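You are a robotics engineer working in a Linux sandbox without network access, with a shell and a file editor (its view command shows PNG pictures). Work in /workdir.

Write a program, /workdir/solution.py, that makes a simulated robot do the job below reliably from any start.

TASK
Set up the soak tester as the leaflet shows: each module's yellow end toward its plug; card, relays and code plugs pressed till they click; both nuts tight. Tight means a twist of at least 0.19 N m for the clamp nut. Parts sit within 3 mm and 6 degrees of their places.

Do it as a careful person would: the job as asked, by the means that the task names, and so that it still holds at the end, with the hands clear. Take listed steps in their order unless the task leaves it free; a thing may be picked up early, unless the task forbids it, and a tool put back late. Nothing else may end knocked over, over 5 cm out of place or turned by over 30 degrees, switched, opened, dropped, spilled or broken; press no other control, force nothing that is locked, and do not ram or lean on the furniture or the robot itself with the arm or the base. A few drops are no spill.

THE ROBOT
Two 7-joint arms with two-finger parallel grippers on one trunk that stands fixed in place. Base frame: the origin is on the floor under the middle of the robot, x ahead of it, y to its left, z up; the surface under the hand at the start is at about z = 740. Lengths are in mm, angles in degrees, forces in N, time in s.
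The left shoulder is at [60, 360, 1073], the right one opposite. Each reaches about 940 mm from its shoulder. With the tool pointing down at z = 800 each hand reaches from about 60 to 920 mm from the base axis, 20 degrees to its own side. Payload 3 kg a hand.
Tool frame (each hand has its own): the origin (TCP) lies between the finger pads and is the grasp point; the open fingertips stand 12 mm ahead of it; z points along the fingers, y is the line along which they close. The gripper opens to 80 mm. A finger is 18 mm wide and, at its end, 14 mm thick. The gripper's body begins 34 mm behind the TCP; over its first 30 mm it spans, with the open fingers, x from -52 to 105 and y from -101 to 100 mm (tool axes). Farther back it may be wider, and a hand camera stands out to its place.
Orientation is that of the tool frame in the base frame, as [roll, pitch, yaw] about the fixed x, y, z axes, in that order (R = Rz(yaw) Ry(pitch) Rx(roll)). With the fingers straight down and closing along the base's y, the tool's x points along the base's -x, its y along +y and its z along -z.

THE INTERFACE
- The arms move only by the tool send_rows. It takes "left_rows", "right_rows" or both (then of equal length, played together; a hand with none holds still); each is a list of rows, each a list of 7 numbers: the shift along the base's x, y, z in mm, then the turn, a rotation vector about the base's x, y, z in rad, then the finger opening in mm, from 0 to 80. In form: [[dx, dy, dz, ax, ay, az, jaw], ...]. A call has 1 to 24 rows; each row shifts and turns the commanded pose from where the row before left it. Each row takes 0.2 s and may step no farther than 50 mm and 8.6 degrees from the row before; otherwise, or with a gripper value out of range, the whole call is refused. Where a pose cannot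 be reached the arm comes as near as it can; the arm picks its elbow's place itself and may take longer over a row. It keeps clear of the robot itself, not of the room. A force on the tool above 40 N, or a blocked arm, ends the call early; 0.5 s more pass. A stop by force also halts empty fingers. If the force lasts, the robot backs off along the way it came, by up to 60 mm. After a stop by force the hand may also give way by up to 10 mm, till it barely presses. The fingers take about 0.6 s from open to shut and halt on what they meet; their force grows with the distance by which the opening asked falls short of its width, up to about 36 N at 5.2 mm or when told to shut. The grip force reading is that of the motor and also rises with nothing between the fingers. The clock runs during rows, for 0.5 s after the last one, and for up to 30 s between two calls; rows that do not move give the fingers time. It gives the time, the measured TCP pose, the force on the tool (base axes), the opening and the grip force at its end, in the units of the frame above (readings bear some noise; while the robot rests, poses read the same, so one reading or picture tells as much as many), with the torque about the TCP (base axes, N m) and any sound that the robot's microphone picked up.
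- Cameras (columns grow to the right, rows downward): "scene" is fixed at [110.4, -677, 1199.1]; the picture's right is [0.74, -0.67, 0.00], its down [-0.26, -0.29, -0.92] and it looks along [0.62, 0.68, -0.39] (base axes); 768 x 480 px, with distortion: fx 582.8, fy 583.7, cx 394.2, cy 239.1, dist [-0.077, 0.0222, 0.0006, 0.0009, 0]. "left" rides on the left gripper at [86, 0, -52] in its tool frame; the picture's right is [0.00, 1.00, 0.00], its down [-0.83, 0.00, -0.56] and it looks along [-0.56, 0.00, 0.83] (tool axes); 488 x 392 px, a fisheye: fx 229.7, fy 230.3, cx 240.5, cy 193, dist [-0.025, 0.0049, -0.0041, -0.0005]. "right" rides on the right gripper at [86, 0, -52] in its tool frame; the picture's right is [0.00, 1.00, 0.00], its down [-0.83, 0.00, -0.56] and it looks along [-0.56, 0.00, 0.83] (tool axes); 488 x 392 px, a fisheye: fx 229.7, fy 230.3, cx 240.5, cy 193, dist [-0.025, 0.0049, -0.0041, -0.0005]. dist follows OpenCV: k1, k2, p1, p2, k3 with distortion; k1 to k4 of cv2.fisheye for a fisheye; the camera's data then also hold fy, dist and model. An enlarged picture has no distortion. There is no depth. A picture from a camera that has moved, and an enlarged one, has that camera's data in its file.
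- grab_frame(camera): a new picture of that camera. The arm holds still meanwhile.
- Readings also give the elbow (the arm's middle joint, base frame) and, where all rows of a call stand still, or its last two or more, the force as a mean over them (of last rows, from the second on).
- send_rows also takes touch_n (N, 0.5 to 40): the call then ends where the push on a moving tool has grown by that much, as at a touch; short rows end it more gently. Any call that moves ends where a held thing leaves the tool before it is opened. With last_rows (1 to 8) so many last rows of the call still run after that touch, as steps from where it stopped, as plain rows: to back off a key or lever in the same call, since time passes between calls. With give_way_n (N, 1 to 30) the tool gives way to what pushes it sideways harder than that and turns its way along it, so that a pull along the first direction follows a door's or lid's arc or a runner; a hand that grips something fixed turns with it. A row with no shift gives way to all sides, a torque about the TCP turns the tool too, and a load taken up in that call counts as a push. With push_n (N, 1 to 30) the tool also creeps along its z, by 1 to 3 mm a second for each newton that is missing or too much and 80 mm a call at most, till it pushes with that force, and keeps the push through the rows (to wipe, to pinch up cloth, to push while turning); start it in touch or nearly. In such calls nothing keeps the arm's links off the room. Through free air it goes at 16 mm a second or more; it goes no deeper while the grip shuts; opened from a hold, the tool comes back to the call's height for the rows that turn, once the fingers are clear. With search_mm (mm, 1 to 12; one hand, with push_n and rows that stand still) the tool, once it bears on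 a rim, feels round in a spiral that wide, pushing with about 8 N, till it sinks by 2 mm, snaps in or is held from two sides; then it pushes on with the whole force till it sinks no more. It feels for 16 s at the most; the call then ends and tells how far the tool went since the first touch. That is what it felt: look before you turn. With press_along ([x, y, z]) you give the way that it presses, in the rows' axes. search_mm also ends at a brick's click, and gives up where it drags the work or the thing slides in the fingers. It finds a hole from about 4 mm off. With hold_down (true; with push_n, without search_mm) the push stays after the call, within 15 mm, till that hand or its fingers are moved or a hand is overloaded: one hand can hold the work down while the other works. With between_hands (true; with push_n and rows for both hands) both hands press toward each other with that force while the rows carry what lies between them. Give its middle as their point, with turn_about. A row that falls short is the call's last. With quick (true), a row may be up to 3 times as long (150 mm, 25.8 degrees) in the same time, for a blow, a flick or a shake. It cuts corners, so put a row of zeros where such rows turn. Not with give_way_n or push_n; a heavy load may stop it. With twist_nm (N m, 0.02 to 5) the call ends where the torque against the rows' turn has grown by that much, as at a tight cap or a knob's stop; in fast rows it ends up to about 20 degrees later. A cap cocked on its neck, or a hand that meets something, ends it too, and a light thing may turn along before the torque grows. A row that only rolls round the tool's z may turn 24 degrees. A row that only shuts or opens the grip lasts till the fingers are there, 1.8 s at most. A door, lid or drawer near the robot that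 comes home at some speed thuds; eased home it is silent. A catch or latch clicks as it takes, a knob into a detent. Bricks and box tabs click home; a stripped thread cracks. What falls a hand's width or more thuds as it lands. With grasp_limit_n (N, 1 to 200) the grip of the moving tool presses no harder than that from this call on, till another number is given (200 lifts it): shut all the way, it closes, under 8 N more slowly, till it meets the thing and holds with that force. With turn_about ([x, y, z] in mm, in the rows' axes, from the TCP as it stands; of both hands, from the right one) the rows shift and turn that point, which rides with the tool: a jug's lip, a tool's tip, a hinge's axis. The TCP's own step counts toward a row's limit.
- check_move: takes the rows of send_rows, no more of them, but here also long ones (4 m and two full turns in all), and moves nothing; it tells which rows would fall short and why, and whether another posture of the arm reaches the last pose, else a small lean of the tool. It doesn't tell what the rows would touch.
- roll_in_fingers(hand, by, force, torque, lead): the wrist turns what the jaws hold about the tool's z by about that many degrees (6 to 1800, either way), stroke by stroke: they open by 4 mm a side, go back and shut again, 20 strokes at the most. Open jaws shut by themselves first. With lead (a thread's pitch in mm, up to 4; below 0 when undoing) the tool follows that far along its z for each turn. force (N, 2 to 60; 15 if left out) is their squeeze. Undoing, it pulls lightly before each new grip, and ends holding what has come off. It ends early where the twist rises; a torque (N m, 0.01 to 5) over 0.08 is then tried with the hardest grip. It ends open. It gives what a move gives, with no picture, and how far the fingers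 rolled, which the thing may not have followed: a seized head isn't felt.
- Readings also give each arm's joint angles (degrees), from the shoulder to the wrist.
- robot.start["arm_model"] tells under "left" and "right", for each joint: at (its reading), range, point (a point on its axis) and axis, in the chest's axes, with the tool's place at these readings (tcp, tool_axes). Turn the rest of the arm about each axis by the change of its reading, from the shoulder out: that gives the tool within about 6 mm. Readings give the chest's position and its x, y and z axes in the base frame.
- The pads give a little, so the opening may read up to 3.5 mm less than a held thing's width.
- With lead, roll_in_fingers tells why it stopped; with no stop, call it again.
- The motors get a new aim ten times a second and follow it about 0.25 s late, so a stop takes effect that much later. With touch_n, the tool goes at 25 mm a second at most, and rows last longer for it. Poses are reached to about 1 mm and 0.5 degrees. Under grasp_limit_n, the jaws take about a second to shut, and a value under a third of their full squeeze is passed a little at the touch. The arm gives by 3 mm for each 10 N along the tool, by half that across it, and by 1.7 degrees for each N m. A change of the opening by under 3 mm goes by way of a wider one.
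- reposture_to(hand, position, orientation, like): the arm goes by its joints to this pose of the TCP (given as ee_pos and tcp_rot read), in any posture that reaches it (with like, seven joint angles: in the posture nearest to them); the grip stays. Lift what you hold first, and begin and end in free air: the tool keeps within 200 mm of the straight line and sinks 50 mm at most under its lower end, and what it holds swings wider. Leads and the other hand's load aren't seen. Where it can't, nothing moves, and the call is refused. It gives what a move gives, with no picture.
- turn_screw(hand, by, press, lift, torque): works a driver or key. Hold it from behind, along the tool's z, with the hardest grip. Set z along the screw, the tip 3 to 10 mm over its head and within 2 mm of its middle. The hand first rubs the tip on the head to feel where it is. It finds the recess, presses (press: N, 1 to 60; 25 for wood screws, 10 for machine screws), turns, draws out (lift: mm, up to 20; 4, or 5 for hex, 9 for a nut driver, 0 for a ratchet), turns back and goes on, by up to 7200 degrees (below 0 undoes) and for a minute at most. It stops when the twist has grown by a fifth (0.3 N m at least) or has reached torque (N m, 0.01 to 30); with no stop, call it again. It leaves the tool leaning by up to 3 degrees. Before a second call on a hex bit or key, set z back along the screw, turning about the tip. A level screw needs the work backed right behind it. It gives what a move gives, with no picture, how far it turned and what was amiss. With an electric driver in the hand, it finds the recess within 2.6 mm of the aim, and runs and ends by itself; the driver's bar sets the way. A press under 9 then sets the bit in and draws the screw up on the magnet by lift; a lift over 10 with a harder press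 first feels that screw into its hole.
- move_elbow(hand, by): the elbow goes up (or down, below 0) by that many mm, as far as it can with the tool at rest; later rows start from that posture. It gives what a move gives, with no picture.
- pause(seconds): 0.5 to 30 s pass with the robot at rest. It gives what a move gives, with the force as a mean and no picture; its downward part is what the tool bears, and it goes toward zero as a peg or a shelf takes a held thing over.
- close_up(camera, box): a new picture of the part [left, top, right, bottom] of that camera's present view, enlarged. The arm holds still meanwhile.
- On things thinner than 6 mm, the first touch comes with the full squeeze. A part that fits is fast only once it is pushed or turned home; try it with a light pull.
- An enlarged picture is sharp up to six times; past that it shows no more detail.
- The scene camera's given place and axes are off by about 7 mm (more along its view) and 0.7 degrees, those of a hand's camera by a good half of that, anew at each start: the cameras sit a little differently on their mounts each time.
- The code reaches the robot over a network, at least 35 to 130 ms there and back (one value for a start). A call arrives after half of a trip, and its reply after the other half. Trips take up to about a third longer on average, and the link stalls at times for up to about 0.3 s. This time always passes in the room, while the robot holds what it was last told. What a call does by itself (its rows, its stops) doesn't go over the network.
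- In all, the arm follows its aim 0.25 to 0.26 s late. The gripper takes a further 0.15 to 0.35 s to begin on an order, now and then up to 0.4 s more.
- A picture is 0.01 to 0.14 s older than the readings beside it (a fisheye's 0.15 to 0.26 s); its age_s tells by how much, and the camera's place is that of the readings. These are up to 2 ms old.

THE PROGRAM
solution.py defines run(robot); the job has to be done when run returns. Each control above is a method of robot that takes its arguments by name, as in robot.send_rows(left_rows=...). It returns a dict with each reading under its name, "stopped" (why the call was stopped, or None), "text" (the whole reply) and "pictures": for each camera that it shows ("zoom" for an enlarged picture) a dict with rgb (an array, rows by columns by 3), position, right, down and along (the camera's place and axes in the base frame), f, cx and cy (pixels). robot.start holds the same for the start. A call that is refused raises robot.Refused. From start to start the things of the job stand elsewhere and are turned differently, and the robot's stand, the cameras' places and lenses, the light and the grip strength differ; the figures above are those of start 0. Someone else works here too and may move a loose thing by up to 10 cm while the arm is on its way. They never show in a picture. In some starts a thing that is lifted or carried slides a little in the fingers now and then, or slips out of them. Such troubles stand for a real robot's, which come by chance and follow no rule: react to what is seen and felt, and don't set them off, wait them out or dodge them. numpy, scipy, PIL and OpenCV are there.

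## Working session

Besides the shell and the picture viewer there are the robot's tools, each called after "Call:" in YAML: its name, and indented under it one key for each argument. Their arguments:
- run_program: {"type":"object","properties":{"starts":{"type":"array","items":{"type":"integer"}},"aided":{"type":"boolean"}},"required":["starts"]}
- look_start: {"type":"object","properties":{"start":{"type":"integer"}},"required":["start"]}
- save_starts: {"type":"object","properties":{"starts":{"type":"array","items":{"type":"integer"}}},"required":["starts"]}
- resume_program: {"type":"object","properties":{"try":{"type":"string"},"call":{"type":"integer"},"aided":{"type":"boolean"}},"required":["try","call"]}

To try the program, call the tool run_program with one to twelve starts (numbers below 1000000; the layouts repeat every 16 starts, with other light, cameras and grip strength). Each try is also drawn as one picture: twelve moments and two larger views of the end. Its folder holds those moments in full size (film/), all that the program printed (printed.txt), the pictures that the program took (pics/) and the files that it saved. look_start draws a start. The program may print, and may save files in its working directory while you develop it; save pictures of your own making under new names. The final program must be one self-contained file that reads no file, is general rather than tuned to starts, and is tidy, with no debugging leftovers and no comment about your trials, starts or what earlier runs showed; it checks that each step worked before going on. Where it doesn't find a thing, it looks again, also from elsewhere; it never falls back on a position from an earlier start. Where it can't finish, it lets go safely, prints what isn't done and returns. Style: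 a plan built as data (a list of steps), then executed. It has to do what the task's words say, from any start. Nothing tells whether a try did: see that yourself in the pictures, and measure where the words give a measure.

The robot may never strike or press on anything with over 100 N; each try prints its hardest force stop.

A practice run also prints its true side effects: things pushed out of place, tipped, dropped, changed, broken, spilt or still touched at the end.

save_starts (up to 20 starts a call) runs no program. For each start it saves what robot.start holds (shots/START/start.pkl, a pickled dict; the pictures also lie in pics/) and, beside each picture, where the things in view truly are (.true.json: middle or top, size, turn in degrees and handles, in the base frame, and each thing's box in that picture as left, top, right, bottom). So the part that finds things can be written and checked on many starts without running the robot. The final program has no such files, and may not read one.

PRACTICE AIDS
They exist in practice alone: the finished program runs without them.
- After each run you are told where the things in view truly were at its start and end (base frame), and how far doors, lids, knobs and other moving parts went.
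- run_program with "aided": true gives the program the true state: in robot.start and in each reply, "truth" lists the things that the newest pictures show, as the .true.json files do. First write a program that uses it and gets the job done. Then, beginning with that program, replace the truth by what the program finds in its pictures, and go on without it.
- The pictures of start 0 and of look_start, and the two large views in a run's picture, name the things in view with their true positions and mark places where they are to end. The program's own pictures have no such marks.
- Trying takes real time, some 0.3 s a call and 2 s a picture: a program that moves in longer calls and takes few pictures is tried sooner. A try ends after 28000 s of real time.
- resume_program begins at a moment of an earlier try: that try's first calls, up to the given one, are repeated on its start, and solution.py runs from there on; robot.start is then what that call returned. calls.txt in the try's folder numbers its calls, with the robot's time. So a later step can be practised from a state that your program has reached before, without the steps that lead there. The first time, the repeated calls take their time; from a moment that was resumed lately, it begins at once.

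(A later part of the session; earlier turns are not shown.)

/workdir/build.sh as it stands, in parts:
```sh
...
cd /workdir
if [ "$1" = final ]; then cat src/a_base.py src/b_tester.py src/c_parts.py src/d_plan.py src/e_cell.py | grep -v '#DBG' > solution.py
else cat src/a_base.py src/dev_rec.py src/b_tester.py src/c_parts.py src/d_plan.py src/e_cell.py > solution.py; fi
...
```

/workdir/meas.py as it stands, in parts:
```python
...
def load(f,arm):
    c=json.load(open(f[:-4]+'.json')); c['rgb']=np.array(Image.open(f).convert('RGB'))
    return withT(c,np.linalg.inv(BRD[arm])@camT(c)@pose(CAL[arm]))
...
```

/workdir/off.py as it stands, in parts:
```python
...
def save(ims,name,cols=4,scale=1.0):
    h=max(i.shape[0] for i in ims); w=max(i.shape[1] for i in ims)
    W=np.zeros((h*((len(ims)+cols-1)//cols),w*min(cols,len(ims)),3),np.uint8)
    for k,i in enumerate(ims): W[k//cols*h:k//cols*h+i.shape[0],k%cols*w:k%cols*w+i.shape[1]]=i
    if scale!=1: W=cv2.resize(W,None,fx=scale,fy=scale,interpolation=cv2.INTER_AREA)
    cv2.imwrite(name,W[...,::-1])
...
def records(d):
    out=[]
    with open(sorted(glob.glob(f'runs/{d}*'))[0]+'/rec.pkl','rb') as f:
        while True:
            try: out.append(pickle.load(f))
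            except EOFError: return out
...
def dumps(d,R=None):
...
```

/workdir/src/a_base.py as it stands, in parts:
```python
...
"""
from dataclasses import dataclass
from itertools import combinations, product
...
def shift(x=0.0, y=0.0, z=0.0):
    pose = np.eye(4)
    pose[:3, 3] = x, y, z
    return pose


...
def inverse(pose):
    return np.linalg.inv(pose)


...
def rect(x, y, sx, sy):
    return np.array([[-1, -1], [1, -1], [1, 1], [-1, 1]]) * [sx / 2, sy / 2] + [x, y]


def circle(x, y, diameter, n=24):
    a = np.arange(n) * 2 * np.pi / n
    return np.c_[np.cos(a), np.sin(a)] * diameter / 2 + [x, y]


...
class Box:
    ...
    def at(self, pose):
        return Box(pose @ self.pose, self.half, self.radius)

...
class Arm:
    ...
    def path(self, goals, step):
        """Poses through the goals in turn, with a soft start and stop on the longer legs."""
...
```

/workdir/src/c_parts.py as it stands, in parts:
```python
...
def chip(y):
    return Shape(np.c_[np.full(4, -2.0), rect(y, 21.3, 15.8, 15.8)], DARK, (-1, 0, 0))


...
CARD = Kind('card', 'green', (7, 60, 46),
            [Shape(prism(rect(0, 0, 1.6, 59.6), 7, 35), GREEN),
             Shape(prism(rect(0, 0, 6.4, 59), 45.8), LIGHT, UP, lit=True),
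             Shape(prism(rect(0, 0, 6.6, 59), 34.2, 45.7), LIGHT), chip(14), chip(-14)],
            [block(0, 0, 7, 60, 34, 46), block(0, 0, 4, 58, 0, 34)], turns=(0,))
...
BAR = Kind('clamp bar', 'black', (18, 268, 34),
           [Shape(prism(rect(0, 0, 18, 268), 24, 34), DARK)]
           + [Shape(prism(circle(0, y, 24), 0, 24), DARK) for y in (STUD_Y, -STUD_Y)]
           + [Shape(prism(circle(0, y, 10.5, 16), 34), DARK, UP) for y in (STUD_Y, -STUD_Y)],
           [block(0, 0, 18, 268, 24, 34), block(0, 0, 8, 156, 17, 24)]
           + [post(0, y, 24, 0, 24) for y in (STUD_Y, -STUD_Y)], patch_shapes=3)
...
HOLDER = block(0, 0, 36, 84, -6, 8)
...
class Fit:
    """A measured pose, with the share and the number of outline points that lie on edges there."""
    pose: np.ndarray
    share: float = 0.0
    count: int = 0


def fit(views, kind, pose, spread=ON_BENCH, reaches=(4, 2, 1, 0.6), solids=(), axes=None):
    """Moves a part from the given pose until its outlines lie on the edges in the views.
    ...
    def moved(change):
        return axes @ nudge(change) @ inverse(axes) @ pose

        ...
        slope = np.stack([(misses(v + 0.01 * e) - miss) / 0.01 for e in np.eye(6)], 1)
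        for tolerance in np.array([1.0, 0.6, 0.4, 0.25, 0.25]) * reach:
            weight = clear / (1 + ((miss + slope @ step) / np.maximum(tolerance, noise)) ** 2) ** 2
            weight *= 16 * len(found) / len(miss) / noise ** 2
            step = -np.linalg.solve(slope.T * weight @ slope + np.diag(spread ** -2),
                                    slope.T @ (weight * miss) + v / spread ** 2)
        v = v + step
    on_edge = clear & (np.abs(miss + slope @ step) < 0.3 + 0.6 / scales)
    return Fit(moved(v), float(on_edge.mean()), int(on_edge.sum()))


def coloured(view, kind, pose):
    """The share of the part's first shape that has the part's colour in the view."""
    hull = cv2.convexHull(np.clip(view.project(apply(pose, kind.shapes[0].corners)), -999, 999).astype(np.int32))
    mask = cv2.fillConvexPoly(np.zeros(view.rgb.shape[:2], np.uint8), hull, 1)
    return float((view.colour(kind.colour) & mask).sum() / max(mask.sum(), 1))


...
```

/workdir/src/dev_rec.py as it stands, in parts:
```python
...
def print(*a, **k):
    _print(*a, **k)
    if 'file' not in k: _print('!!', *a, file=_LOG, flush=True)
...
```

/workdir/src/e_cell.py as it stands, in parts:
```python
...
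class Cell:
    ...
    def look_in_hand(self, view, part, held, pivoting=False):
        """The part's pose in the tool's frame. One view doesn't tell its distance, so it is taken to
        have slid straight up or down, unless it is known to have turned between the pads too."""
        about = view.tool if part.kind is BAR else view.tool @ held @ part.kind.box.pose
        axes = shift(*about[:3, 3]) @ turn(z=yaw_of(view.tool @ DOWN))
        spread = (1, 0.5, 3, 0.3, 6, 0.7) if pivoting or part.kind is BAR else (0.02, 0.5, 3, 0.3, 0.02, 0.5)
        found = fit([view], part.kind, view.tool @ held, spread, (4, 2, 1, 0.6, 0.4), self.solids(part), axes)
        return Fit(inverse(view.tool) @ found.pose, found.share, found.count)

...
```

```bash
cd /workdir; cat src/dev_rec.py resume.py off.py lg mont.py; cat bundle.py | head -80
```

```text
# ---- development recorder
import pickle as _pk, zlib as _zl
np.set_printoptions(precision=2, suppress=True, linewidth=200)
CALLS = [0]
_LOG = open('log.txt', 'w'); _DUMP = open('dump.pkl', 'wb'); _PICS = {}
def log(*a, **k): print(*a, **k, file=_LOG, flush=True)
_print = print
def print(*a, **k):
    _print(*a, **k)
    if 'file' not in k: _print('!!', *a, file=_LOG, flush=True)
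def dump(tag, name, views, pose):
    _pk.dump((tag, name, [(v.data['call'], v.camera, v.tool, v.opening, v.gain) for v in views], pose), _DUMP); _DUMP.flush()
class Rec:
    def __init__(s, robot):
        s._r = robot; s.start = robot.start; s.Refused = robot.Refused; s._f = open('rec.pkl', 'wb'); s._save('start', {}, robot.start)
    def _save(s, name, kw, r):
        for p in r.get('pictures', {}).values(): p['call'] = CALLS[0]
        r = dict(r); r['pictures'] = {k: {**p, 'rgb': cv2.imencode('.jpg', np.asarray(p['rgb']), [cv2.IMWRITE_JPEG_QUALITY, 97, cv2.IMWRITE_JPEG_SAMPLING_FACTOR, cv2.IMWRITE_JPEG_SAMPLING_FACTOR_444])[1]} for k, p in r.get('pictures', {}).items()}
        _pk.dump((name, kw, r), s._f); s._f.flush()
    def __getattr__(s, name):
        f = getattr(s._r, name)
        def call(**kw):
            r = f(**kw); CALLS[0] += 1; s._save(name, kw, r); return r
        return call

RESUME = None
_STATES = open('states.pkl', 'wb')
def keep(cell):
    arms = [{k: v for k, v in vars(a).items() if k != 'robot'} for a in cell.arms]
    for a in arms:
        a['reply'] = {k: v for k, v in a['reply'].items() if k != 'pictures'}
        a['first_picture'] = {**a['first_picture'], 'rgb': np.zeros_like(a['first_picture']['rgb'])}
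    box = lambda bs: [(b.pose, b.half, b.radius) for b in bs]
    st = dict(call=CALLS[0], arms=arms, parts=[(p.kind.name, {k: v for k, v in vars(p).items() if k != 'kind'}) for p in cell.parts], holder=box(cell.holder), leaflet=box(cell.leaflet), busy=cell.arms.index(cell.busy))
    _pk.dump((CALLS[0], _zl.compress(_pk.dumps(st))), _STATES); _STATES.flush()
def resumed(robot):
    if RESUME is None: return None
    import base64
    st = _pk.loads(_zl.decompress(base64.b64decode(RESUME)))
    real = Arm.__init__; Arm.__init__ = lambda s, r, n: None
    cell = Cell(robot); Arm.__init__ = real
    for a, d in zip(cell.arms, st['arms']): vars(a).update(d); a.robot = robot
    names = {k.name: k for k in KINDS}
    cell.parts = [Part(names[n], **d) for n, d in st['parts']]
    cell.holder = [Box(*b) for b in st['holder']]; cell.leaflet = [Box(*b) for b in st['leaflet']]; cell.busy = cell.arms[st['busy']]
    log('resumed at', st['call'])
    return cell
# usage: resume.py run call  -> builds the dev program with that run's state
import sys, glob, pickle, base64, os
os.system('./build.sh')
f=open(glob.glob(f'runs/{sys.argv[1]}*')[0]+'/states.pkl','rb'); S={}
while True:
    try: c,z=pickle.load(f); S[c]=z
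    except EOFError: break
print(list(S))
s=open('solution.py').read().replace('RESUME = None','RESUME = %r'%base64.b64encode(S[int(sys.argv[2])]).decode())
open('solution.py','w').write(s)
# offline helpers
import pickle, glob, json, time
log=print
for _f in ('a_base','b_tester','c_parts','d_plan'): exec(open(f'/workdir/src/{_f}.py').read())
np.set_printoptions(precision=2, suppress=True, linewidth=170)
class FakeArm:
    def __init__(s,corr,frame,gain=np.ones(3),w=80): s.correction,s.frame,s.gain,s.w=corr,frame,gain,w
    def reading(s,what): return s.w
def surveys():
    for d in sorted(glob.glob('runs/009_*')+glob.glob('runs/010_*')):
        S=pickle.load(open(d+'/survey.pkl','rb')); n=int(d.split('start')[1]); out={}
        for arm in ('left','right'):
            pics,corr,tester=S[arm]
            g=bench_gain(View(pics[3],FakeArm(corr,np.eye(4))))
            out[arm]=([View(p,FakeArm(corr,tester,g)) for p in pics],tester)
        yield n,out,json.load(open(f'shots/{n}/pics/000_scene.true.json'))['things']
def draw(view,items,solids=()):
    im=np.clip(view.rgb,0,255).astype(np.uint8).copy()
    for kind,pose in items:
        for sh in kind.shapes:
            p,n=outline_of(view,kind,sh,pose,solids)
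            if len(p):
                for q in view.project(apply(pose,p)): cv2.circle(im,tuple(int(round(a)) for a in q),0,(255,0,255),-1)
    return im[::-1,::-1]
def save(ims,name,cols=4,scale=1.0):
    h=max(i.shape[0] for i in ims); w=max(i.shape[1] for i in ims)
    W=np.zeros((h*((len(ims)+cols-1)//cols),w*min(cols,len(ims)),3),np.uint8)
    for k,i in enumerate(ims): W[k//cols*h:k//cols*h+i.shape[0],k%cols*w:k%cols*w+i.shape[1]]=i
    if scale!=1: W=cv2.resize(W,None,fx=scale,fy=scale,interpolation=cv2.INTER_AREA)
    cv2.imwrite(name,W[...,::-1])
from PIL import Image
CAL0={'right':np.array([-0.13,-2.17,1.51,-0.11,0.05,-0.47]),'left':np.array([0.74,2.38,6.02,-0.07,-0.21,-0.08])}
BRD0={'right':nudge(np.array([779.67,-50.77,754.11,0,0,0.1])),'left':nudge(np.array([780.18,-50.61,753.39,0,0,-0.05]))}
def load4(k,arm):
    f=f'runs/004_start0/pics/{k:03d}_zoom'; c=json.load(open(f+'.json')); c['rgb']=np.array(Image.open(f+'.png').convert('RGB'))
    return View(c,FakeArm(nudge(CAL0[arm]),BRD0[arm],np.ones(3)*1.05))
def records(d):
    out=[]
    with open(sorted(glob.glob(f'runs/{d}*'))[0]+'/rec.pkl','rb') as f:
        while True:
            try: out.append(pickle.load(f))
            except EOFError: return out
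def pic(R,i):
    p=list(R[i][2]['pictures'].values())[0]
    return {**p,'rgb':cv2.imdecode(p['rgb'],1)}
KN={k.name:k for k in KINDS}; KN['bar']=BAR
def dumps(d,R=None):
    R=R or records(d); out=[]
    with open(sorted(glob.glob(f'runs/{d}*'))[0]+'/dump.pkl','rb') as f:
        while True:
            try: tag,name,vs,pose=pickle.load(f)
            except EOFError: return out
            views=[]
            for call,cam,tool,op,gain in vs:
                v=View(pic(R,call),FakeArm(np.eye(4),np.eye(4),gain,op)); v.camera,v.tool=cam,tool; v.call=call; v.arm=R[call][1]['camera']; views.append(v)
            out.append((tag,KN[name],views,pose))
#!/bin/bash
for d in /workdir/runs/$1*; do echo "== $d"; sed 's/  */ /g' $d/log.txt | grep -v '^ seen [12]' | cut -c1-${W:-200}; done
import sys, glob
from PIL import Image
# usage: mont.py out cols scale rot files...
out, cols, scale, rot = sys.argv[1], int(sys.argv[2]), float(sys.argv[3]), int(sys.argv[4])
fs = sys.argv[5:]
ims = [Image.open(f).convert('RGB') for f in fs]
if rot: ims = [i.rotate(180) for i in ims]
ims = [i.resize((int(i.width*scale), int(i.height*scale)), Image.LANCZOS) for i in ims]
w = max(i.width for i in ims); h = max(i.height for i in ims)
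W = Image.new('RGB', (w*cols, h*((len(ims)+cols-1)//cols)))
for k, i in enumerate(ims): W.paste(i, ((k % cols)*w, (k//cols)*h))
W.save(out)
from off import *
import sys, copy
from scipy.sparse import lil_matrix
def groups(dirs, names):
    G=[]
    for d in dirs:
        D=dumps(d)
        for n,(tag,k,vs,p) in enumerate(D):
            if tag=='take' and k.name in names:
                g=dict(kind=k,pose=p,views=vs[:3],hand=[vs[3]])
                if n+1<len(D) and D[n+1][0]=='hand':
                    h=D[n+1][2][0]
                    g['air']=h; g['move']=h.tool@inverse(vs[3].tool)
                G.append(g)
    return G
def bundle(G, free, use_air=True, iters=3):
    """free: list of (shape, comp) comp: cx cy cz sx sy z0 z1"""
    th=np.zeros(len(free)); base={id(g['kind']):copy.deepcopy(g['kind'].shapes) for g in G}
    def warp(kind,si,P,th):
        c=base[id(kind)][si].corners; lo,hi=c.min(0),c.max(0); u=(P-lo)/np.maximum(hi-lo,1e-6); Q=P.copy()
        sj=si-(len(kind.shapes)-len(G[0]['kind'].shapes))
        for t,(s,comp) in zip(th,free):
            if sj not in (s if isinstance(s,tuple) else (s,)): continue
            if comp[0]=='c': Q[:,'xyz'.index(comp[1])]+=t
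            elif comp[0]=='s': a='xyz'.index(comp[1]); Q[:,a]+=t*(u[:,a]-.5)
            elif comp=='z0': Q[:,2]+=t*(1-u[:,2])
            elif comp=='z1': Q[:,2]+=t*u[:,2]
        return Q
    X=np.zeros((len(G),8))
    def poses(g,x):
        p=g['pose']@nudge([*x[:3],x[6],x[7],x[3]]); out=[(v,p) for v in g['views']]
        if use_air and 'air' in g:
            t=g['hand'][0].tool; h=Cell_centred(g['kind'],inverse(t)@p)
            out.append((g['air'],g['air'].tool@shift(0,x[4],0)@turn(z=x[5])@h))
        return out
    for it,reach in enumerate((1,.7,.5)[:iters]):
        obs=[]
        for gi,g in enumerate(G):
            k=g['kind']
            for vi,(v,p) in enumerate(poses(g,X[gi])):
                for si,sh in enumerate(base[id(k)]):
                    kk=copy.copy(k); kk.shapes=[Shape(warp(k,j,s.corners,th),s.tone,s.facing) for j,s in enumerate(base[id(k)])]
                    pts,nn=outline_of(v,kk,kk.shapes[si],p,[HOLDER.at(p)] if k is CARD and vi<3 else [])
                    if len(pts)<2: continue
                    sc=v.pixels_per_mm(p[:3,3]); span=max(reach*sc,2); off=np.arange(-span-4,span+4.1,.5); px=v.project(apply(p,pts))
                    fall=-2*gaussian_filter1d(v.profiles(sh.tone,px,nn,off),2.4,axis=1,order=1); fall=np.sqrt(np.maximum(fall,0))*np.exp(-.25*(off/span)**2)
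                    o,h,tr=peaks(fall[:,7:-7],off[7:-7]); ok=tr&(h>1.3)
                    b=pts.copy()
                    for _ in range(4): b=b+pts-warp(k,si,b,th)
                    obs.append((gi,vi,si,b[ok],nn[ok],(px+nn*o[:,None])[ok],sc,len(ok)))
        def f(v):
            t=v[:len(free)]; x=v[len(free):].reshape(-1,8); PP=[poses(g,x[i]) for i,g in enumerate(G)]
            r=[((PP[gi][vi][0].project(apply(PP[gi][vi][1],warp(G[gi]['kind'],si,b,t)))-q)*nn).sum(1)/sc for gi,vi,si,b,nn,q,sc,_ in obs if len(b)]
            return np.concatenate(r+[.3*t,(x*[.02,.02,.02,.02,.2,.2,*([.02 if G[0]['kind'] is CARD else 5]*2)]).ravel()])
        n=sum(len(o[3]) for o in obs); S=lil_matrix((n+len(free)+X.size,len(free)+X.size),dtype=int); a=0
        for o in obs: S[a:a+len(o[3]),:len(free)]=1; S[a:a+len(o[3]),len(free)+8*o[0]:len(free)+8*o[0]+8]=1; a+=len(o[3])
        for j in range(len(free)+X.size): S[n+j,j]=1
        r=least_squares(f,np.r_[th,X.ravel()],loss='cauchy',f_scale=.1,jac_sparsity=S,max_nfev=12,diff_step=None,x_scale=1.)
        th=r.x[:len(free)]; X=r.x[len(free):].reshape(-1,8)
    k=G[0]['kind']
    print(k.name,len(G),'med',np.median(np.abs(r.fun[:n])).round(3),'z',np.array([(g['pose']@nudge([*x[:3],0,0,0]))[2,3] for g,x in zip(G,X)]).round(1),'dx',X[:,0].round(1))
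    for si,s in enumerate(base[id(k)]):
        c=warp(k,si,s.corners,th); print('   ',si,'centre',((c.min(0)+c.max(0))/2)[:2],'size',np.ptp(c,axis=0)[:2],'z',c[:,2].min().round(2),c[:,2].max().round(2))
    return X
def Cell_centred(kind,held):
    middle = apply(held, kind.box.pose[:3, 3]); side = held[:3, np.abs(held[1, :3]).argmax()]; side = side * np.sign(side[1])
    return shift(middle[0], 0, middle[2]) @ turn(*np.degrees(np.cross(side, [0, 1, 0]))) @ shift(*-middle) @ held
FREE={'module':[(0,'sx'),(0,'sy'),(0,'z1'),(1,'cx'),(1,'cz'),(1,'sx'),(1,'sy'),(2,'cx'),(2,'cz'),(2,'sx'),(2,'sy')],
 'socket':[(0,'sx'),(0,'sy'),(0,'z1'),((1,2),'cz'),((1,2),'sx'),((1,2),'sy')],
 'relay':[(0,'sx'),(0,'sy'),(0,'z1'),(1,'cz'),(1,'sx'),(1,'sy')],
 'plug':[(0,'sx'),(0,'sy'),(0,'z1'),(1,'sx'),(1,'sy'),(1,'z0'),(1,'z1')],
 'card':[(0,'sy'),(1,'sx'),(1,'sy'),(1,'cz'),(2,'sx'),(2,'sy'),(2,'z0'),((3,4),'cx'),((3,4),'cz'),((3,4),'sy'),((3,4),'sz')],
 'clamp bar':[(0,'sx'),(0,'sy'),(0,'z0'),(0,'z1'),((1,2),'sx'),((1,2),'sy'),((1,2),'z1'),((3,4),'cz'),((3,4),'sx'),((3,4),'sy')],
 'nut':[(0,'sx'),(0,'sy'),(0,'z0'),(1,'cz'),(1,'sx'),(1,'sy')]}
if __name__=='__main__':
    dirs=sys.argv[2:]
    for name in sys.argv[1].split(','):
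        G=groups(dirs,[name] if name!='plug' else ['red plug','yellow plug','blue plug'])[:14]
        if G: bundle(G,FREE[name],use_air=name!='clamp bar')
```

```bash
cd /workdir; for s in 0 1 2 4; do echo == $s; ./lg 014_start$s | tail -22 | cut -c1-220; done; nproc
```

```text
== 0
 grip 14.5 [-0.01 -0.01 0.94] [ 0.03 0. -0.04] 1.0
 hand [-0. -0. -0.02] [ 0.01 -0. 0. ] 1.0 14.5
 over (0, 0) [0.01 0.2 ] left 0.09 of 0.0 [ 0.21 -0. ] [-0.8 -0.3 3.2] snap
clamp bar call 513 left via [-130. 40.] 13.8 [131.84 173.55] -172 grip 21 [ -0. -70. 30.14] [26. 14. 86.]
!! clamp bar: the clamp bar is not where it was
TROUBLE call 516 [125.33 203.03 224.42] snap
survey 0 {} [array([278.64, -18.19])]
clamp bar call 535 left via [-190. 40.] 13.8 [132. 173.52] -171 grip 21 [ -0. -70. 30.14] [26. 14. 86.]
 seen 3 [ 0.19 -0.83 -0.54] 0.9 z -15.2
!! clamp bar: the left arm was stopped: stopped in row 3 (left hand): the force on the tool changed by as much as was asked; the commanded pose now lies on the row's line, as far along as the tool got
TROUBLE call 544 [121.95 242.74 40.34] snap
survey 1 {} [array([278.64, -18.19])]
clamp bar call 571 left via [-130. 40.] 13.9 [132.07 173.28] -171 grip 21 [ -0. -70. 30.14] [26. 14. 86.]
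 seen 3 [ 0.08 -0.38 -0.32] 0.88 z -15.5
!! clamp bar: the left arm was stopped: stopped in row 3 (left hand): the force on the tool changed by as much as was asked; the commanded pose now lies on the row's line, as far along as the tool got
TROUBLE call 580 [121.86 242.53 39.88] snap
survey 2 {} [array([278.64, -18.19])]
clamp bar call 599 left via [-130. 40.] 13.9 [132.16 173.55] -172 grip 21 [ -0. -70. 30.14] [26. 14. 86.]
 seen 3 [ 0.08 -0.44 -0.25] 0.91 z -14.6
!! clamp bar: the left arm was stopped: stopped in row 3 (left hand): the force on the tool changed by as much as was asked; the commanded pose now lies on the row's line, as far along as the tool got
TROUBLE call 608 [122.92 243.53 40.39] snap
!! not done: clamp bar
== 1
 grip 31.1 [0.04 0.13 0.12] [ 0.06 -0. -0.23] 0.99
 hand [-0. -0.01 -0.07] [-0. -0. 0.03] 0.91 31.1
 over (0, 0) [ 0.87 -0.78] left 15.01 of 0.0 [ 0.57 -0.98] [-0.1 0.2 -0.3] 
 over (1.1, 0) [ 0.47 -0.37] left 14.92 of 0.0 [-0.03 -0.37] [0.4 0.7 0.4] 
 hand [-0. 0. -0.02] [-0.06 -0. 0.03] 0.92 31.1
 over (-1.1, 0) [ 0.98 -0.3 ] left 15.01 of 0.0 [ 0.88 -0.2 ] [ 1.7 -0.6 0.1] 
 over (0, 0.9) [ 0.88 -1.49] left 14.71 of 0.0 [0.88 0.01] [1. 0.4 0.1] 
 over (0, -0.9) [1.08 0.11] left 15.0 of 0.0 [ 0.28 -0.69] [-0.6 0.1 0.5] 
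 hand [-0. -0.01 -0.06] [-0.03 0. -0.02] 0.92 31.1
 over (2.2, 0) [ 1.18 -0.9 ] left 14.66 of 0.0 [ 0.08 -0.3 ] [-0.1 0. 0.1] 
 over (-2.2, 0) [ 1.38 -0.81] left 15.17 of 0.0 [ 0.78 -1.11] [0.8 0.9 1. ] 
 over (1.2, 1.1) [ 1.07 -0.3 ] left 14.76 of 0.0 [0.17 0.4 ] [-0.2 0.1 0.2] 
 hand [-0. 0.01 -0.07] [0.01 0. 0.03] 0.91 31.1
 over (-1.2, -1.1) [0.96 0.31] left 14.67 of 0.0 [1.06 0.11] [0. 0.4 0.3] 
 over (1.2, -1.1) [ 0.46 -0.19] left 14.57 of 0.0 [ 0.46 -0.19] [0.4 0.1 0. ] 
 over (-1.2, 1.1) [ 0.85 -1. ] left 14.67 of 0.0 [ 0.45 -0.6 ] [0.2 1. 0.4] 
 hand [-0. -0.01 -0.07] [ 0.05 0. -0.02] 0.84 31.1
 over (3.3, 0) [-0.14 -0.48] left 14.03 of 0.0 [-0.14 -0.38] [ 0.2 -0.3 0.9] 
 over (-3.3, 0) [ 2.36 -0.11] left 14.92 of 0.0 [0.96 0.19] [1.2 0.8 1.7] 
!! socket 1: the socket does not go in
TROUBLE call 240 [-8.07 71.28 32.66] 
!! not done: socket 1
== 2
 over (0, 0) [ 0.73 -0.83] left 0.23 of 0.0 [-0.17 -0.12] [-0.5 0.9 2.7] snap
blue plug call 505 right final 1.1 [ 19.93 -241.27] 37 grip 15 [ 0. 0. 16.] [0. 0. 0.]
 seen 3 [-0.12 -0.07 0.05] 1.0 z -14.1
 grip 14.7 [-0.01 0.01 0.43] [-0.07 0. 0.1 ] 0.94
 hand [-0. 0.01 -0.03] [-0.02 0. 0.03] 1.0 14.7
 over (0, 0) [0.07 0.32] left 0.11 of 0.0 [-0.03 0.04] [-0.7 -0.2 0.4] snap
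clamp bar call 525 left via [-130. 40.] 9.5 [125.93 263.71] -172 grip 21 [ -0. -50. 29.6] [19. 13. 88.]
!! clamp bar: the clamp bar is not where it was
TROUBLE call 528 [124.64 272.13 223.83] snap
survey 0 {} [array([280.79, -32.42])]
clamp bar call 547 left via [-130. 40.] 9.5 [125.66 263.76] -172 grip 21 [ -0. -50. 29.6] [19. 13. 88.]
!! clamp bar: the clamp bar is not where it was
TROUBLE call 550 [122.87 274.04 220.67] snap
survey 1 {} [array([280.79, -32.42])]
clamp bar call 577 left via [-190. 40.] 9.5 [125.82 263.61] -172 grip 21 [ -0. -50. 29.6] [19. 13. 88.]
!! clamp bar: the clamp bar is not where it was
TROUBLE call 580 [124.15 270.44 221.09] snap
survey 2 {} [array([280.79, -32.42])]
clamp bar call 599 left via [-130. 40.] 9.5 [125.68 263.66] -172 grip 21 [ -0. -50. 29.6] [19. 13. 88.]
!! clamp bar: the clamp bar is not where it was
TROUBLE call 602 [126.34 270.07 222.18] snap
!! not done: clamp bar
== 4
 over (0, 0) [0.15 0.01] left -0.02 of 0.0 [ 0.54 -0. ] [-0.4 0. 2.4] snap
clamp bar call 500 left via [-190. 40.] 4.4 [ 87.2 279.76] -4 grip 21 [ 0. 0. 29.] [-11. -11. 90.]
!! clamp bar: the clamp bar is not where it was
TROUBLE call 503 [ 86.05 259.94 223.82] snap
survey 0 {} [array([267.25, -64.94])]
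clamp bar call 522 left via [-190. 40.] 4.4 [ 87.25 279.84] -4 grip 21 [ 0. 0. 29.] [-11. -11. 90.]
!! clamp bar: the clamp bar is not where it was
TROUBLE call 525 [ 84.6 258.93 223. ] snap
survey 1 {} [array([267.25, -64.94])]
clamp bar call 552 left via [-130. 40.] 4.4 [ 88.13 280.14] -4 grip 21 [ 0. 0. 29.] [-11. -11. 90.]
 seen 3 [ 0.05 -0.1 -0.67] 0.9 z -15.9
 grip 19.0 [ 1.14 -0.26 -1.82] [-0.01 0.3 0.35] 0.97
 hand [ 0.09 -0.13 0.3 ] [ 0. -0.23 -0.22] 0.94 19.0
 down -0.99
clamp bar call 571 right final 3.5 [-130. 40.] 0 grip 18 [ 0. 0. 29.6] [ 3. -3. 90.]
!! clamp bar: the clamp bar is not where it was
TROUBLE call 574 [-179.52 20.45 187.98] snap
survey 2 {} [array([267.25, -64.94])]
clamp bar call 593 right final 3.5 [-121.79 39.74] 0 grip 18 [ 0. 0. 29.6] [ 3. -3. 90.]
!! clamp bar: the clamp bar is not where it was
TROUBLE call 596 [-172.26 20.35 187.54] snap
!! not done: clamp bar
2
```

View /workdir/start0/pics/000_scene.png

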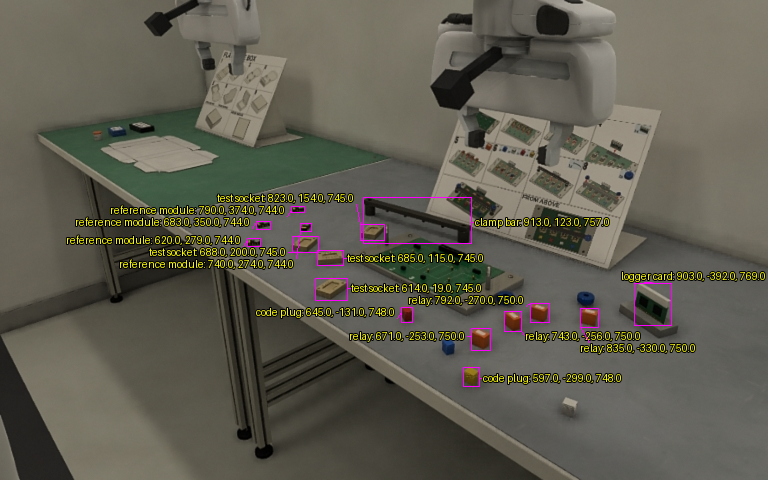

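```bash
cd /workdir; python - <<'E'
import json
for n in range(16):
    T=json.load(open(f'shots/{n}/pics/000_scene.true.json'))['things']
    if n==0:
        for t in T: print({k:v for k,v in t.items() if k!='box'})
    for t in T:
        if 'bar' in t['name'] or 'nut' in t['name']: print(n,t['name'],t.get('middle',t.get('top')),t.get('turn'),end=' | ')
    print()
E
ls runs/014_start4*/ runs/014_start4*/film
```

```text
{'name': 'test socket', 'centre': [614.0, 19.0, 745.0], 'size': [32.0, 46.0, 11.0], 'yaw': -75.0, 'tilt': 0, 'foot_top_z': [740.0, 751.0]}
{'name': 'test socket', 'centre': [685.0, 115.0, 745.0], 'size': [32.0, 46.0, 11.0], 'yaw': -122.0, 'tilt': 0, 'foot_top_z': [740.0, 751.0]}
{'name': 'test socket', 'centre': [823.0, 154.0, 745.0], 'size': [32.0, 46.0, 11.0], 'yaw': -64.0, 'tilt': 0, 'foot_top_z': [740.0, 751.0]}
{'name': 'test socket', 'centre': [688.0, 200.0, 745.0], 'size': [32.0, 46.0, 11.0], 'yaw': -62.0, 'tilt': 0, 'foot_top_z': [740.0, 751.0]}
{'name': 'reference module', 'centre': [620.0, 279.0, 744.0], 'size': [15.0, 26.0, 9.0], 'yaw': -121.0, 'tilt': 0, 'foot_top_z': [740.0, 749.0]}
{'name': 'reference module', 'centre': [790.0, 374.0, 744.0], 'size': [15.0, 26.0, 9.0], 'yaw': -111.0, 'tilt': 0, 'foot_top_z': [740.0, 749.0]}
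{'name': 'reference module', 'centre': [740.0, 274.0, 744.0], 'size': [15.0, 26.0, 9.0], 'yaw': -57.0, 'tilt': 0, 'foot_top_z': [740.0, 749.0]}
{'name': 'reference module', 'centre': [683.0, 350.0, 744.0], 'size': [15.0, 26.0, 9.0], 'yaw': -99.0, 'tilt': 0, 'foot_top_z': [740.0, 749.0]}
{'name': 'clamp bar', 'centre': [913.0, 123.0, 757.0], 'size': [268.0, 24.0, 34.0], 'yaw': -82.0, 'tilt': 0, 'foot_top_z': [740.0, 774.0]}
{'name': 'logger card', 'centre': [903.0, -392.0, 769.0], 'size': [60.0, 7.0, 46.0], 'yaw': -111.0, 'tilt': 3, 'foot_top_z': [746.0, 792.0]}
{'name': 'relay', 'centre': [743.0, -256.0, 750.0], 'size': [22.0, 14.0, 20.0], 'yaw': -107.0, 'tilt': 0, 'foot_top_z': [740.0, 760.0]}
{'name': 'relay', 'centre': [792.0, -270.0, 750.0], 'size': [22.0, 14.0, 20.0], 'yaw': -82.0, 'tilt': 0, 'foot_top_z': [740.0, 760.0]}
{'name': 'relay', 'centre': [671.0, -253.0, 750.0], 'size': [22.0, 14.0, 20.0], 'yaw': -86.0, 'tilt': 0, 'foot_top_z': [740.0, 760.0]}
{'name': 'relay', 'centre': [835.0, -330.0, 750.0], 'size': [22.0, 14.0, 20.0], 'yaw': -73.0, 'tilt': 0, 'foot_top_z': [740.0, 760.0]}
{'name': 'code plug', 'centre': [597.0, -299.0, 748.0], 'size': [15.0, 12.0, 17.0], 'yaw': -85.0, 'tilt': 0, 'foot_top_z': [740.0, 757.0]}
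{'name': 'code plug', 'centre': [645.0, -131.0, 748.0], 'size': [15.0, 12.0, 17.0], 'yaw': -115.0, 'tilt': 0, 'foot_top_z': [740.0, 757.0]}
0 clamp bar None None | 
1 clamp bar None None | 
2 clamp bar None None | 
3 clamp bar None None | 
4 clamp bar None None | 
5 clamp bar None None | 
6 clamp bar None None | 
7 clamp bar None None | 
8 clamp bar None None | 
9 clamp bar None None | 
10 clamp bar None None | 
11 clamp bar None None | 
12 clamp bar None None | 
13 clamp bar None None | 
14 clamp bar None None | 
15 clamp bar None None | 
runs/014_start4/:
calls.txt
dump.pkl
film
film.png
log.txt
pics
printed.txt
rec.pkl
solution.py
states.pkl

runs/014_start4/film:
00_0s.png
01_36s.png
02_72s.png
03_98s.png
04_152s.png
05_233s.png
06_335s.png
07_469s.png
08_653s.png
09_766s.png
10_897s.png
11_1039s.png
```

```bash
cd /workdir; python - <<'E'
import json,glob
for n in range(16):
    out={}
    for f in glob.glob(f'shots/{n}/pics/*.true.json'):
        for t in json.load(open(f))['things']:
            if 'bar' in t['name'] or 'nut' in t['name']: out[(t['name'],tuple(t['centre']))]=(t['yaw'],t['size'])
    print(n,[(k[0],int(k[1][0]-780),int(k[1][1]+50),v[0]) for k,v in out.items()])
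E
python - <<'E'
import os; os.chdir('/workdir')
import sys; sys.path.insert(0,'.')
from off import *
R=records('014_start4'); D=dumps('014_start4',R)
for tag,k,vs,p in D:
    if k is BAR and tag in('take','hand'): print(tag,[v.call for v in vs],[v.rgb.shape for v in vs],p[:3,3])
T=[d for d in D if d[1] is BAR and d[0]=='take'][0]
save([np.clip(v.rgb*1.5,0,255).astype(np.uint8)[::-1,::-1] for v in T[2]],'/tmp/a.png',2)
E
```

```text
0 [('clamp bar', 133, 173, -82.0)]
1 [('clamp bar', 104, 326, -94.0)]
2 [('clamp bar', 126, 264, -82.0)]
3 [('clamp bar', 107, 320, -93.0)]
4 [('clamp bar', 88, 280, -94.0)]
5 [('clamp bar', 107, 282, -92.0)]
6 [('clamp bar', 77, 305, -86.0)]
7 [('clamp bar', 104, 246, -87.0)]
8 [('clamp bar', 94, 247, -81.0)]
9 [('clamp bar', 118, 303, -105.0)]
10 [('clamp bar', 157, 284, -120.0)]
11 [('clamp bar', 95, 280, -93.0)]
12 [('clamp bar', 115, 216, -82.0)]
13 [('clamp bar', 142, 317, -84.0)]
14 [('clamp bar', 100, 237, -82.0)]
15 [('clamp bar', 106, 266, -111.0)]
take [555, 557, 560, 563] [(488, 488, 3), (488, 488, 3), (488, 488, 3), (488, 488, 3)] [ 88.24 279.96 -15.87]
hand [567] [(488, 488, 3)] [-129.24   40.99   -4.85]
```

View /tmp/a.png

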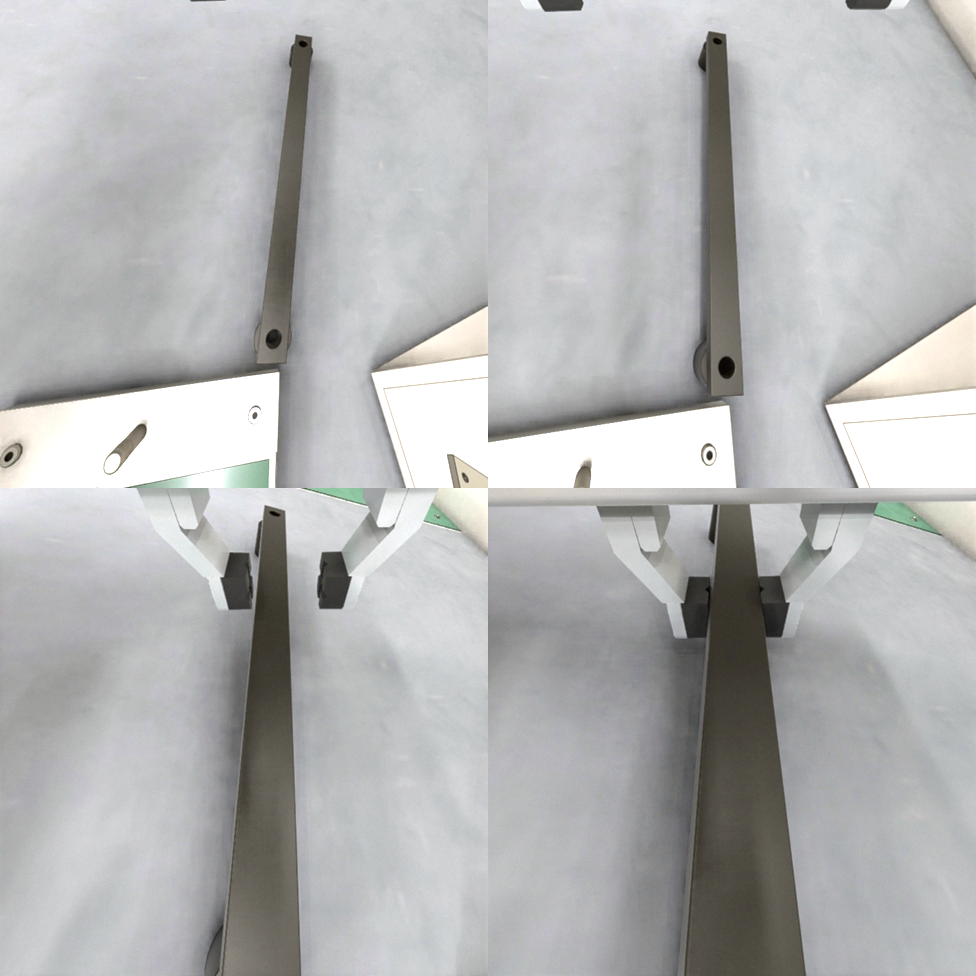

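```bash
cd /workdir; python - <<'E'
import re
def sub(f,a,b,n=1):
    s=open(f).read(); assert s.count(a)>=1,(f,a); open(f,'w').write(s.replace(a,b) if n==0 else s.replace(a,b,n))
c='src/c_parts.py'; d='src/d_plan.py'; e='src/e_cell.py'
sub(c,"rect(y, 21.3, 15.8, 15.8)]","rect(y, 21.25, 16, 16)]"); sub(c,"np.full(4, -2.0)","np.full(4, -1.8)")
sub(c,"rect(0, 0, 1.6, 59.6)","rect(0, 0, 1.6, 60.2)"); sub(c,"rect(0, 0, 6.4, 59), 45.8","rect(0, 0, 6.65, 59.1), 45.6"); sub(c,"rect(0, 0, 6.6, 59), 34.2, 45.7","rect(0, 0, 6.7, 59.25), 34.25, 45.7")
sub(c,"circle(0, y, 10.5, 16)","circle(0, y, 9.9, 16)")
sub(c,'''    """A measured pose, with the share and the number of outline points that lie on edges there."""
    pose: np.ndarray
    share: float = 0.0
    count: int = 0
''','''    """A measured pose, with the number of outline points that lie on edges there, and their share
    in all the views and in the last one."""
    pose: np.ndarray
    count: int = 0
    share: float = 0.0
    last_share: float = 0.0
''')
sub(c,"return Fit(moved(v), float(on_edge.mean()), int(on_edge.sum()))","return Fit(moved(v), int(on_edge.sum()), float(on_edge.mean()), float(on_edge[-len(found[-1][1]):].mean()))")
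sub(e,"return Fit(inverse(view.tool) @ found.pose, found.share, found.count)","return replace(found, pose=inverse(view.tool) @ found.pose)")
sub('src/a_base.py',"from dataclasses import dataclass","from dataclasses import dataclass, replace")
E
cat > t.py <<'E'
from off import *
import collections
S=collections.defaultdict(list)
for n in (0,1,2,3,4,5,6,7,8,9,10):
    D=dumps(f'014_start{n}/'[:-1]) if n!=1 else dumps('014_start1')
    for tag,k,vs,p in D:
        if tag=='take':
            f=fit(vs[:3],k,p,(6,6,1,.15,.15,15),(0.8,0.5,0.4),[HOLDER.at(p)] if k is CARD else [])
            g=fit(vs[2:3],k,shift(40,25)@p,(6,6,1,.15,.15,15),(0.8,0.5,0.4))
            S[k.name].append((f.share,f.last_share,coloured(vs[0],k,p),g.share))
for k,v in S.items():
    v=np.array(v); print(k,len(v),'min',v.min(0),'med',np.median(v,0),'max',v.max(0))
E
time python t.py
```

```text
socket 59 min [0.76 0.48 0.91 0.  ] med [1.   1.   0.96 0.  ] max [1.   1.   0.98 0.16]
module 51 min [0.83 0.62 0.56 0.  ] med [0.99 0.99 0.61 0.  ] max [1.   1.   0.68 0.  ]
card 10 min [0.84 0.61 0.19 0.  ] med [0.89 0.69 0.4  0.09] max [0.93 0.8  0.47 0.25]
relay 43 min [0.82 0.79 0.69 0.  ] med [1.   1.   0.77 0.  ] max [1.   1.   0.86 0.38]
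yellow plug 10 min [0.86 0.9  0.93 0.  ] med [0.92 0.99 0.97 0.  ] max [1.   1.   0.99 0.  ]
red plug 11 min [0.78 0.61 0.97 0.  ] med [0.97 0.99 0.99 0.  ] max [1. 1. 1. 0.]
white plug 10 min [0.91 0.77 0.98 0.  ] med [0.96 0.94 0.99 0.  ] max [0.98 1.   0.99 0.  ]
blue plug 10 min [0.86 0.98 0.95 0.  ] med [0.98 0.99 0.99 0.  ] max [1.   1.   1.   0.22]
clamp bar 4 min [0.88 0.78 0.21 0.  ] med [0.9  0.89 0.26 0.  ] max [0.96 0.96 0.33 0.09]
real	0m56.682s
user	0m37.792s
sys	0m19.551s
```

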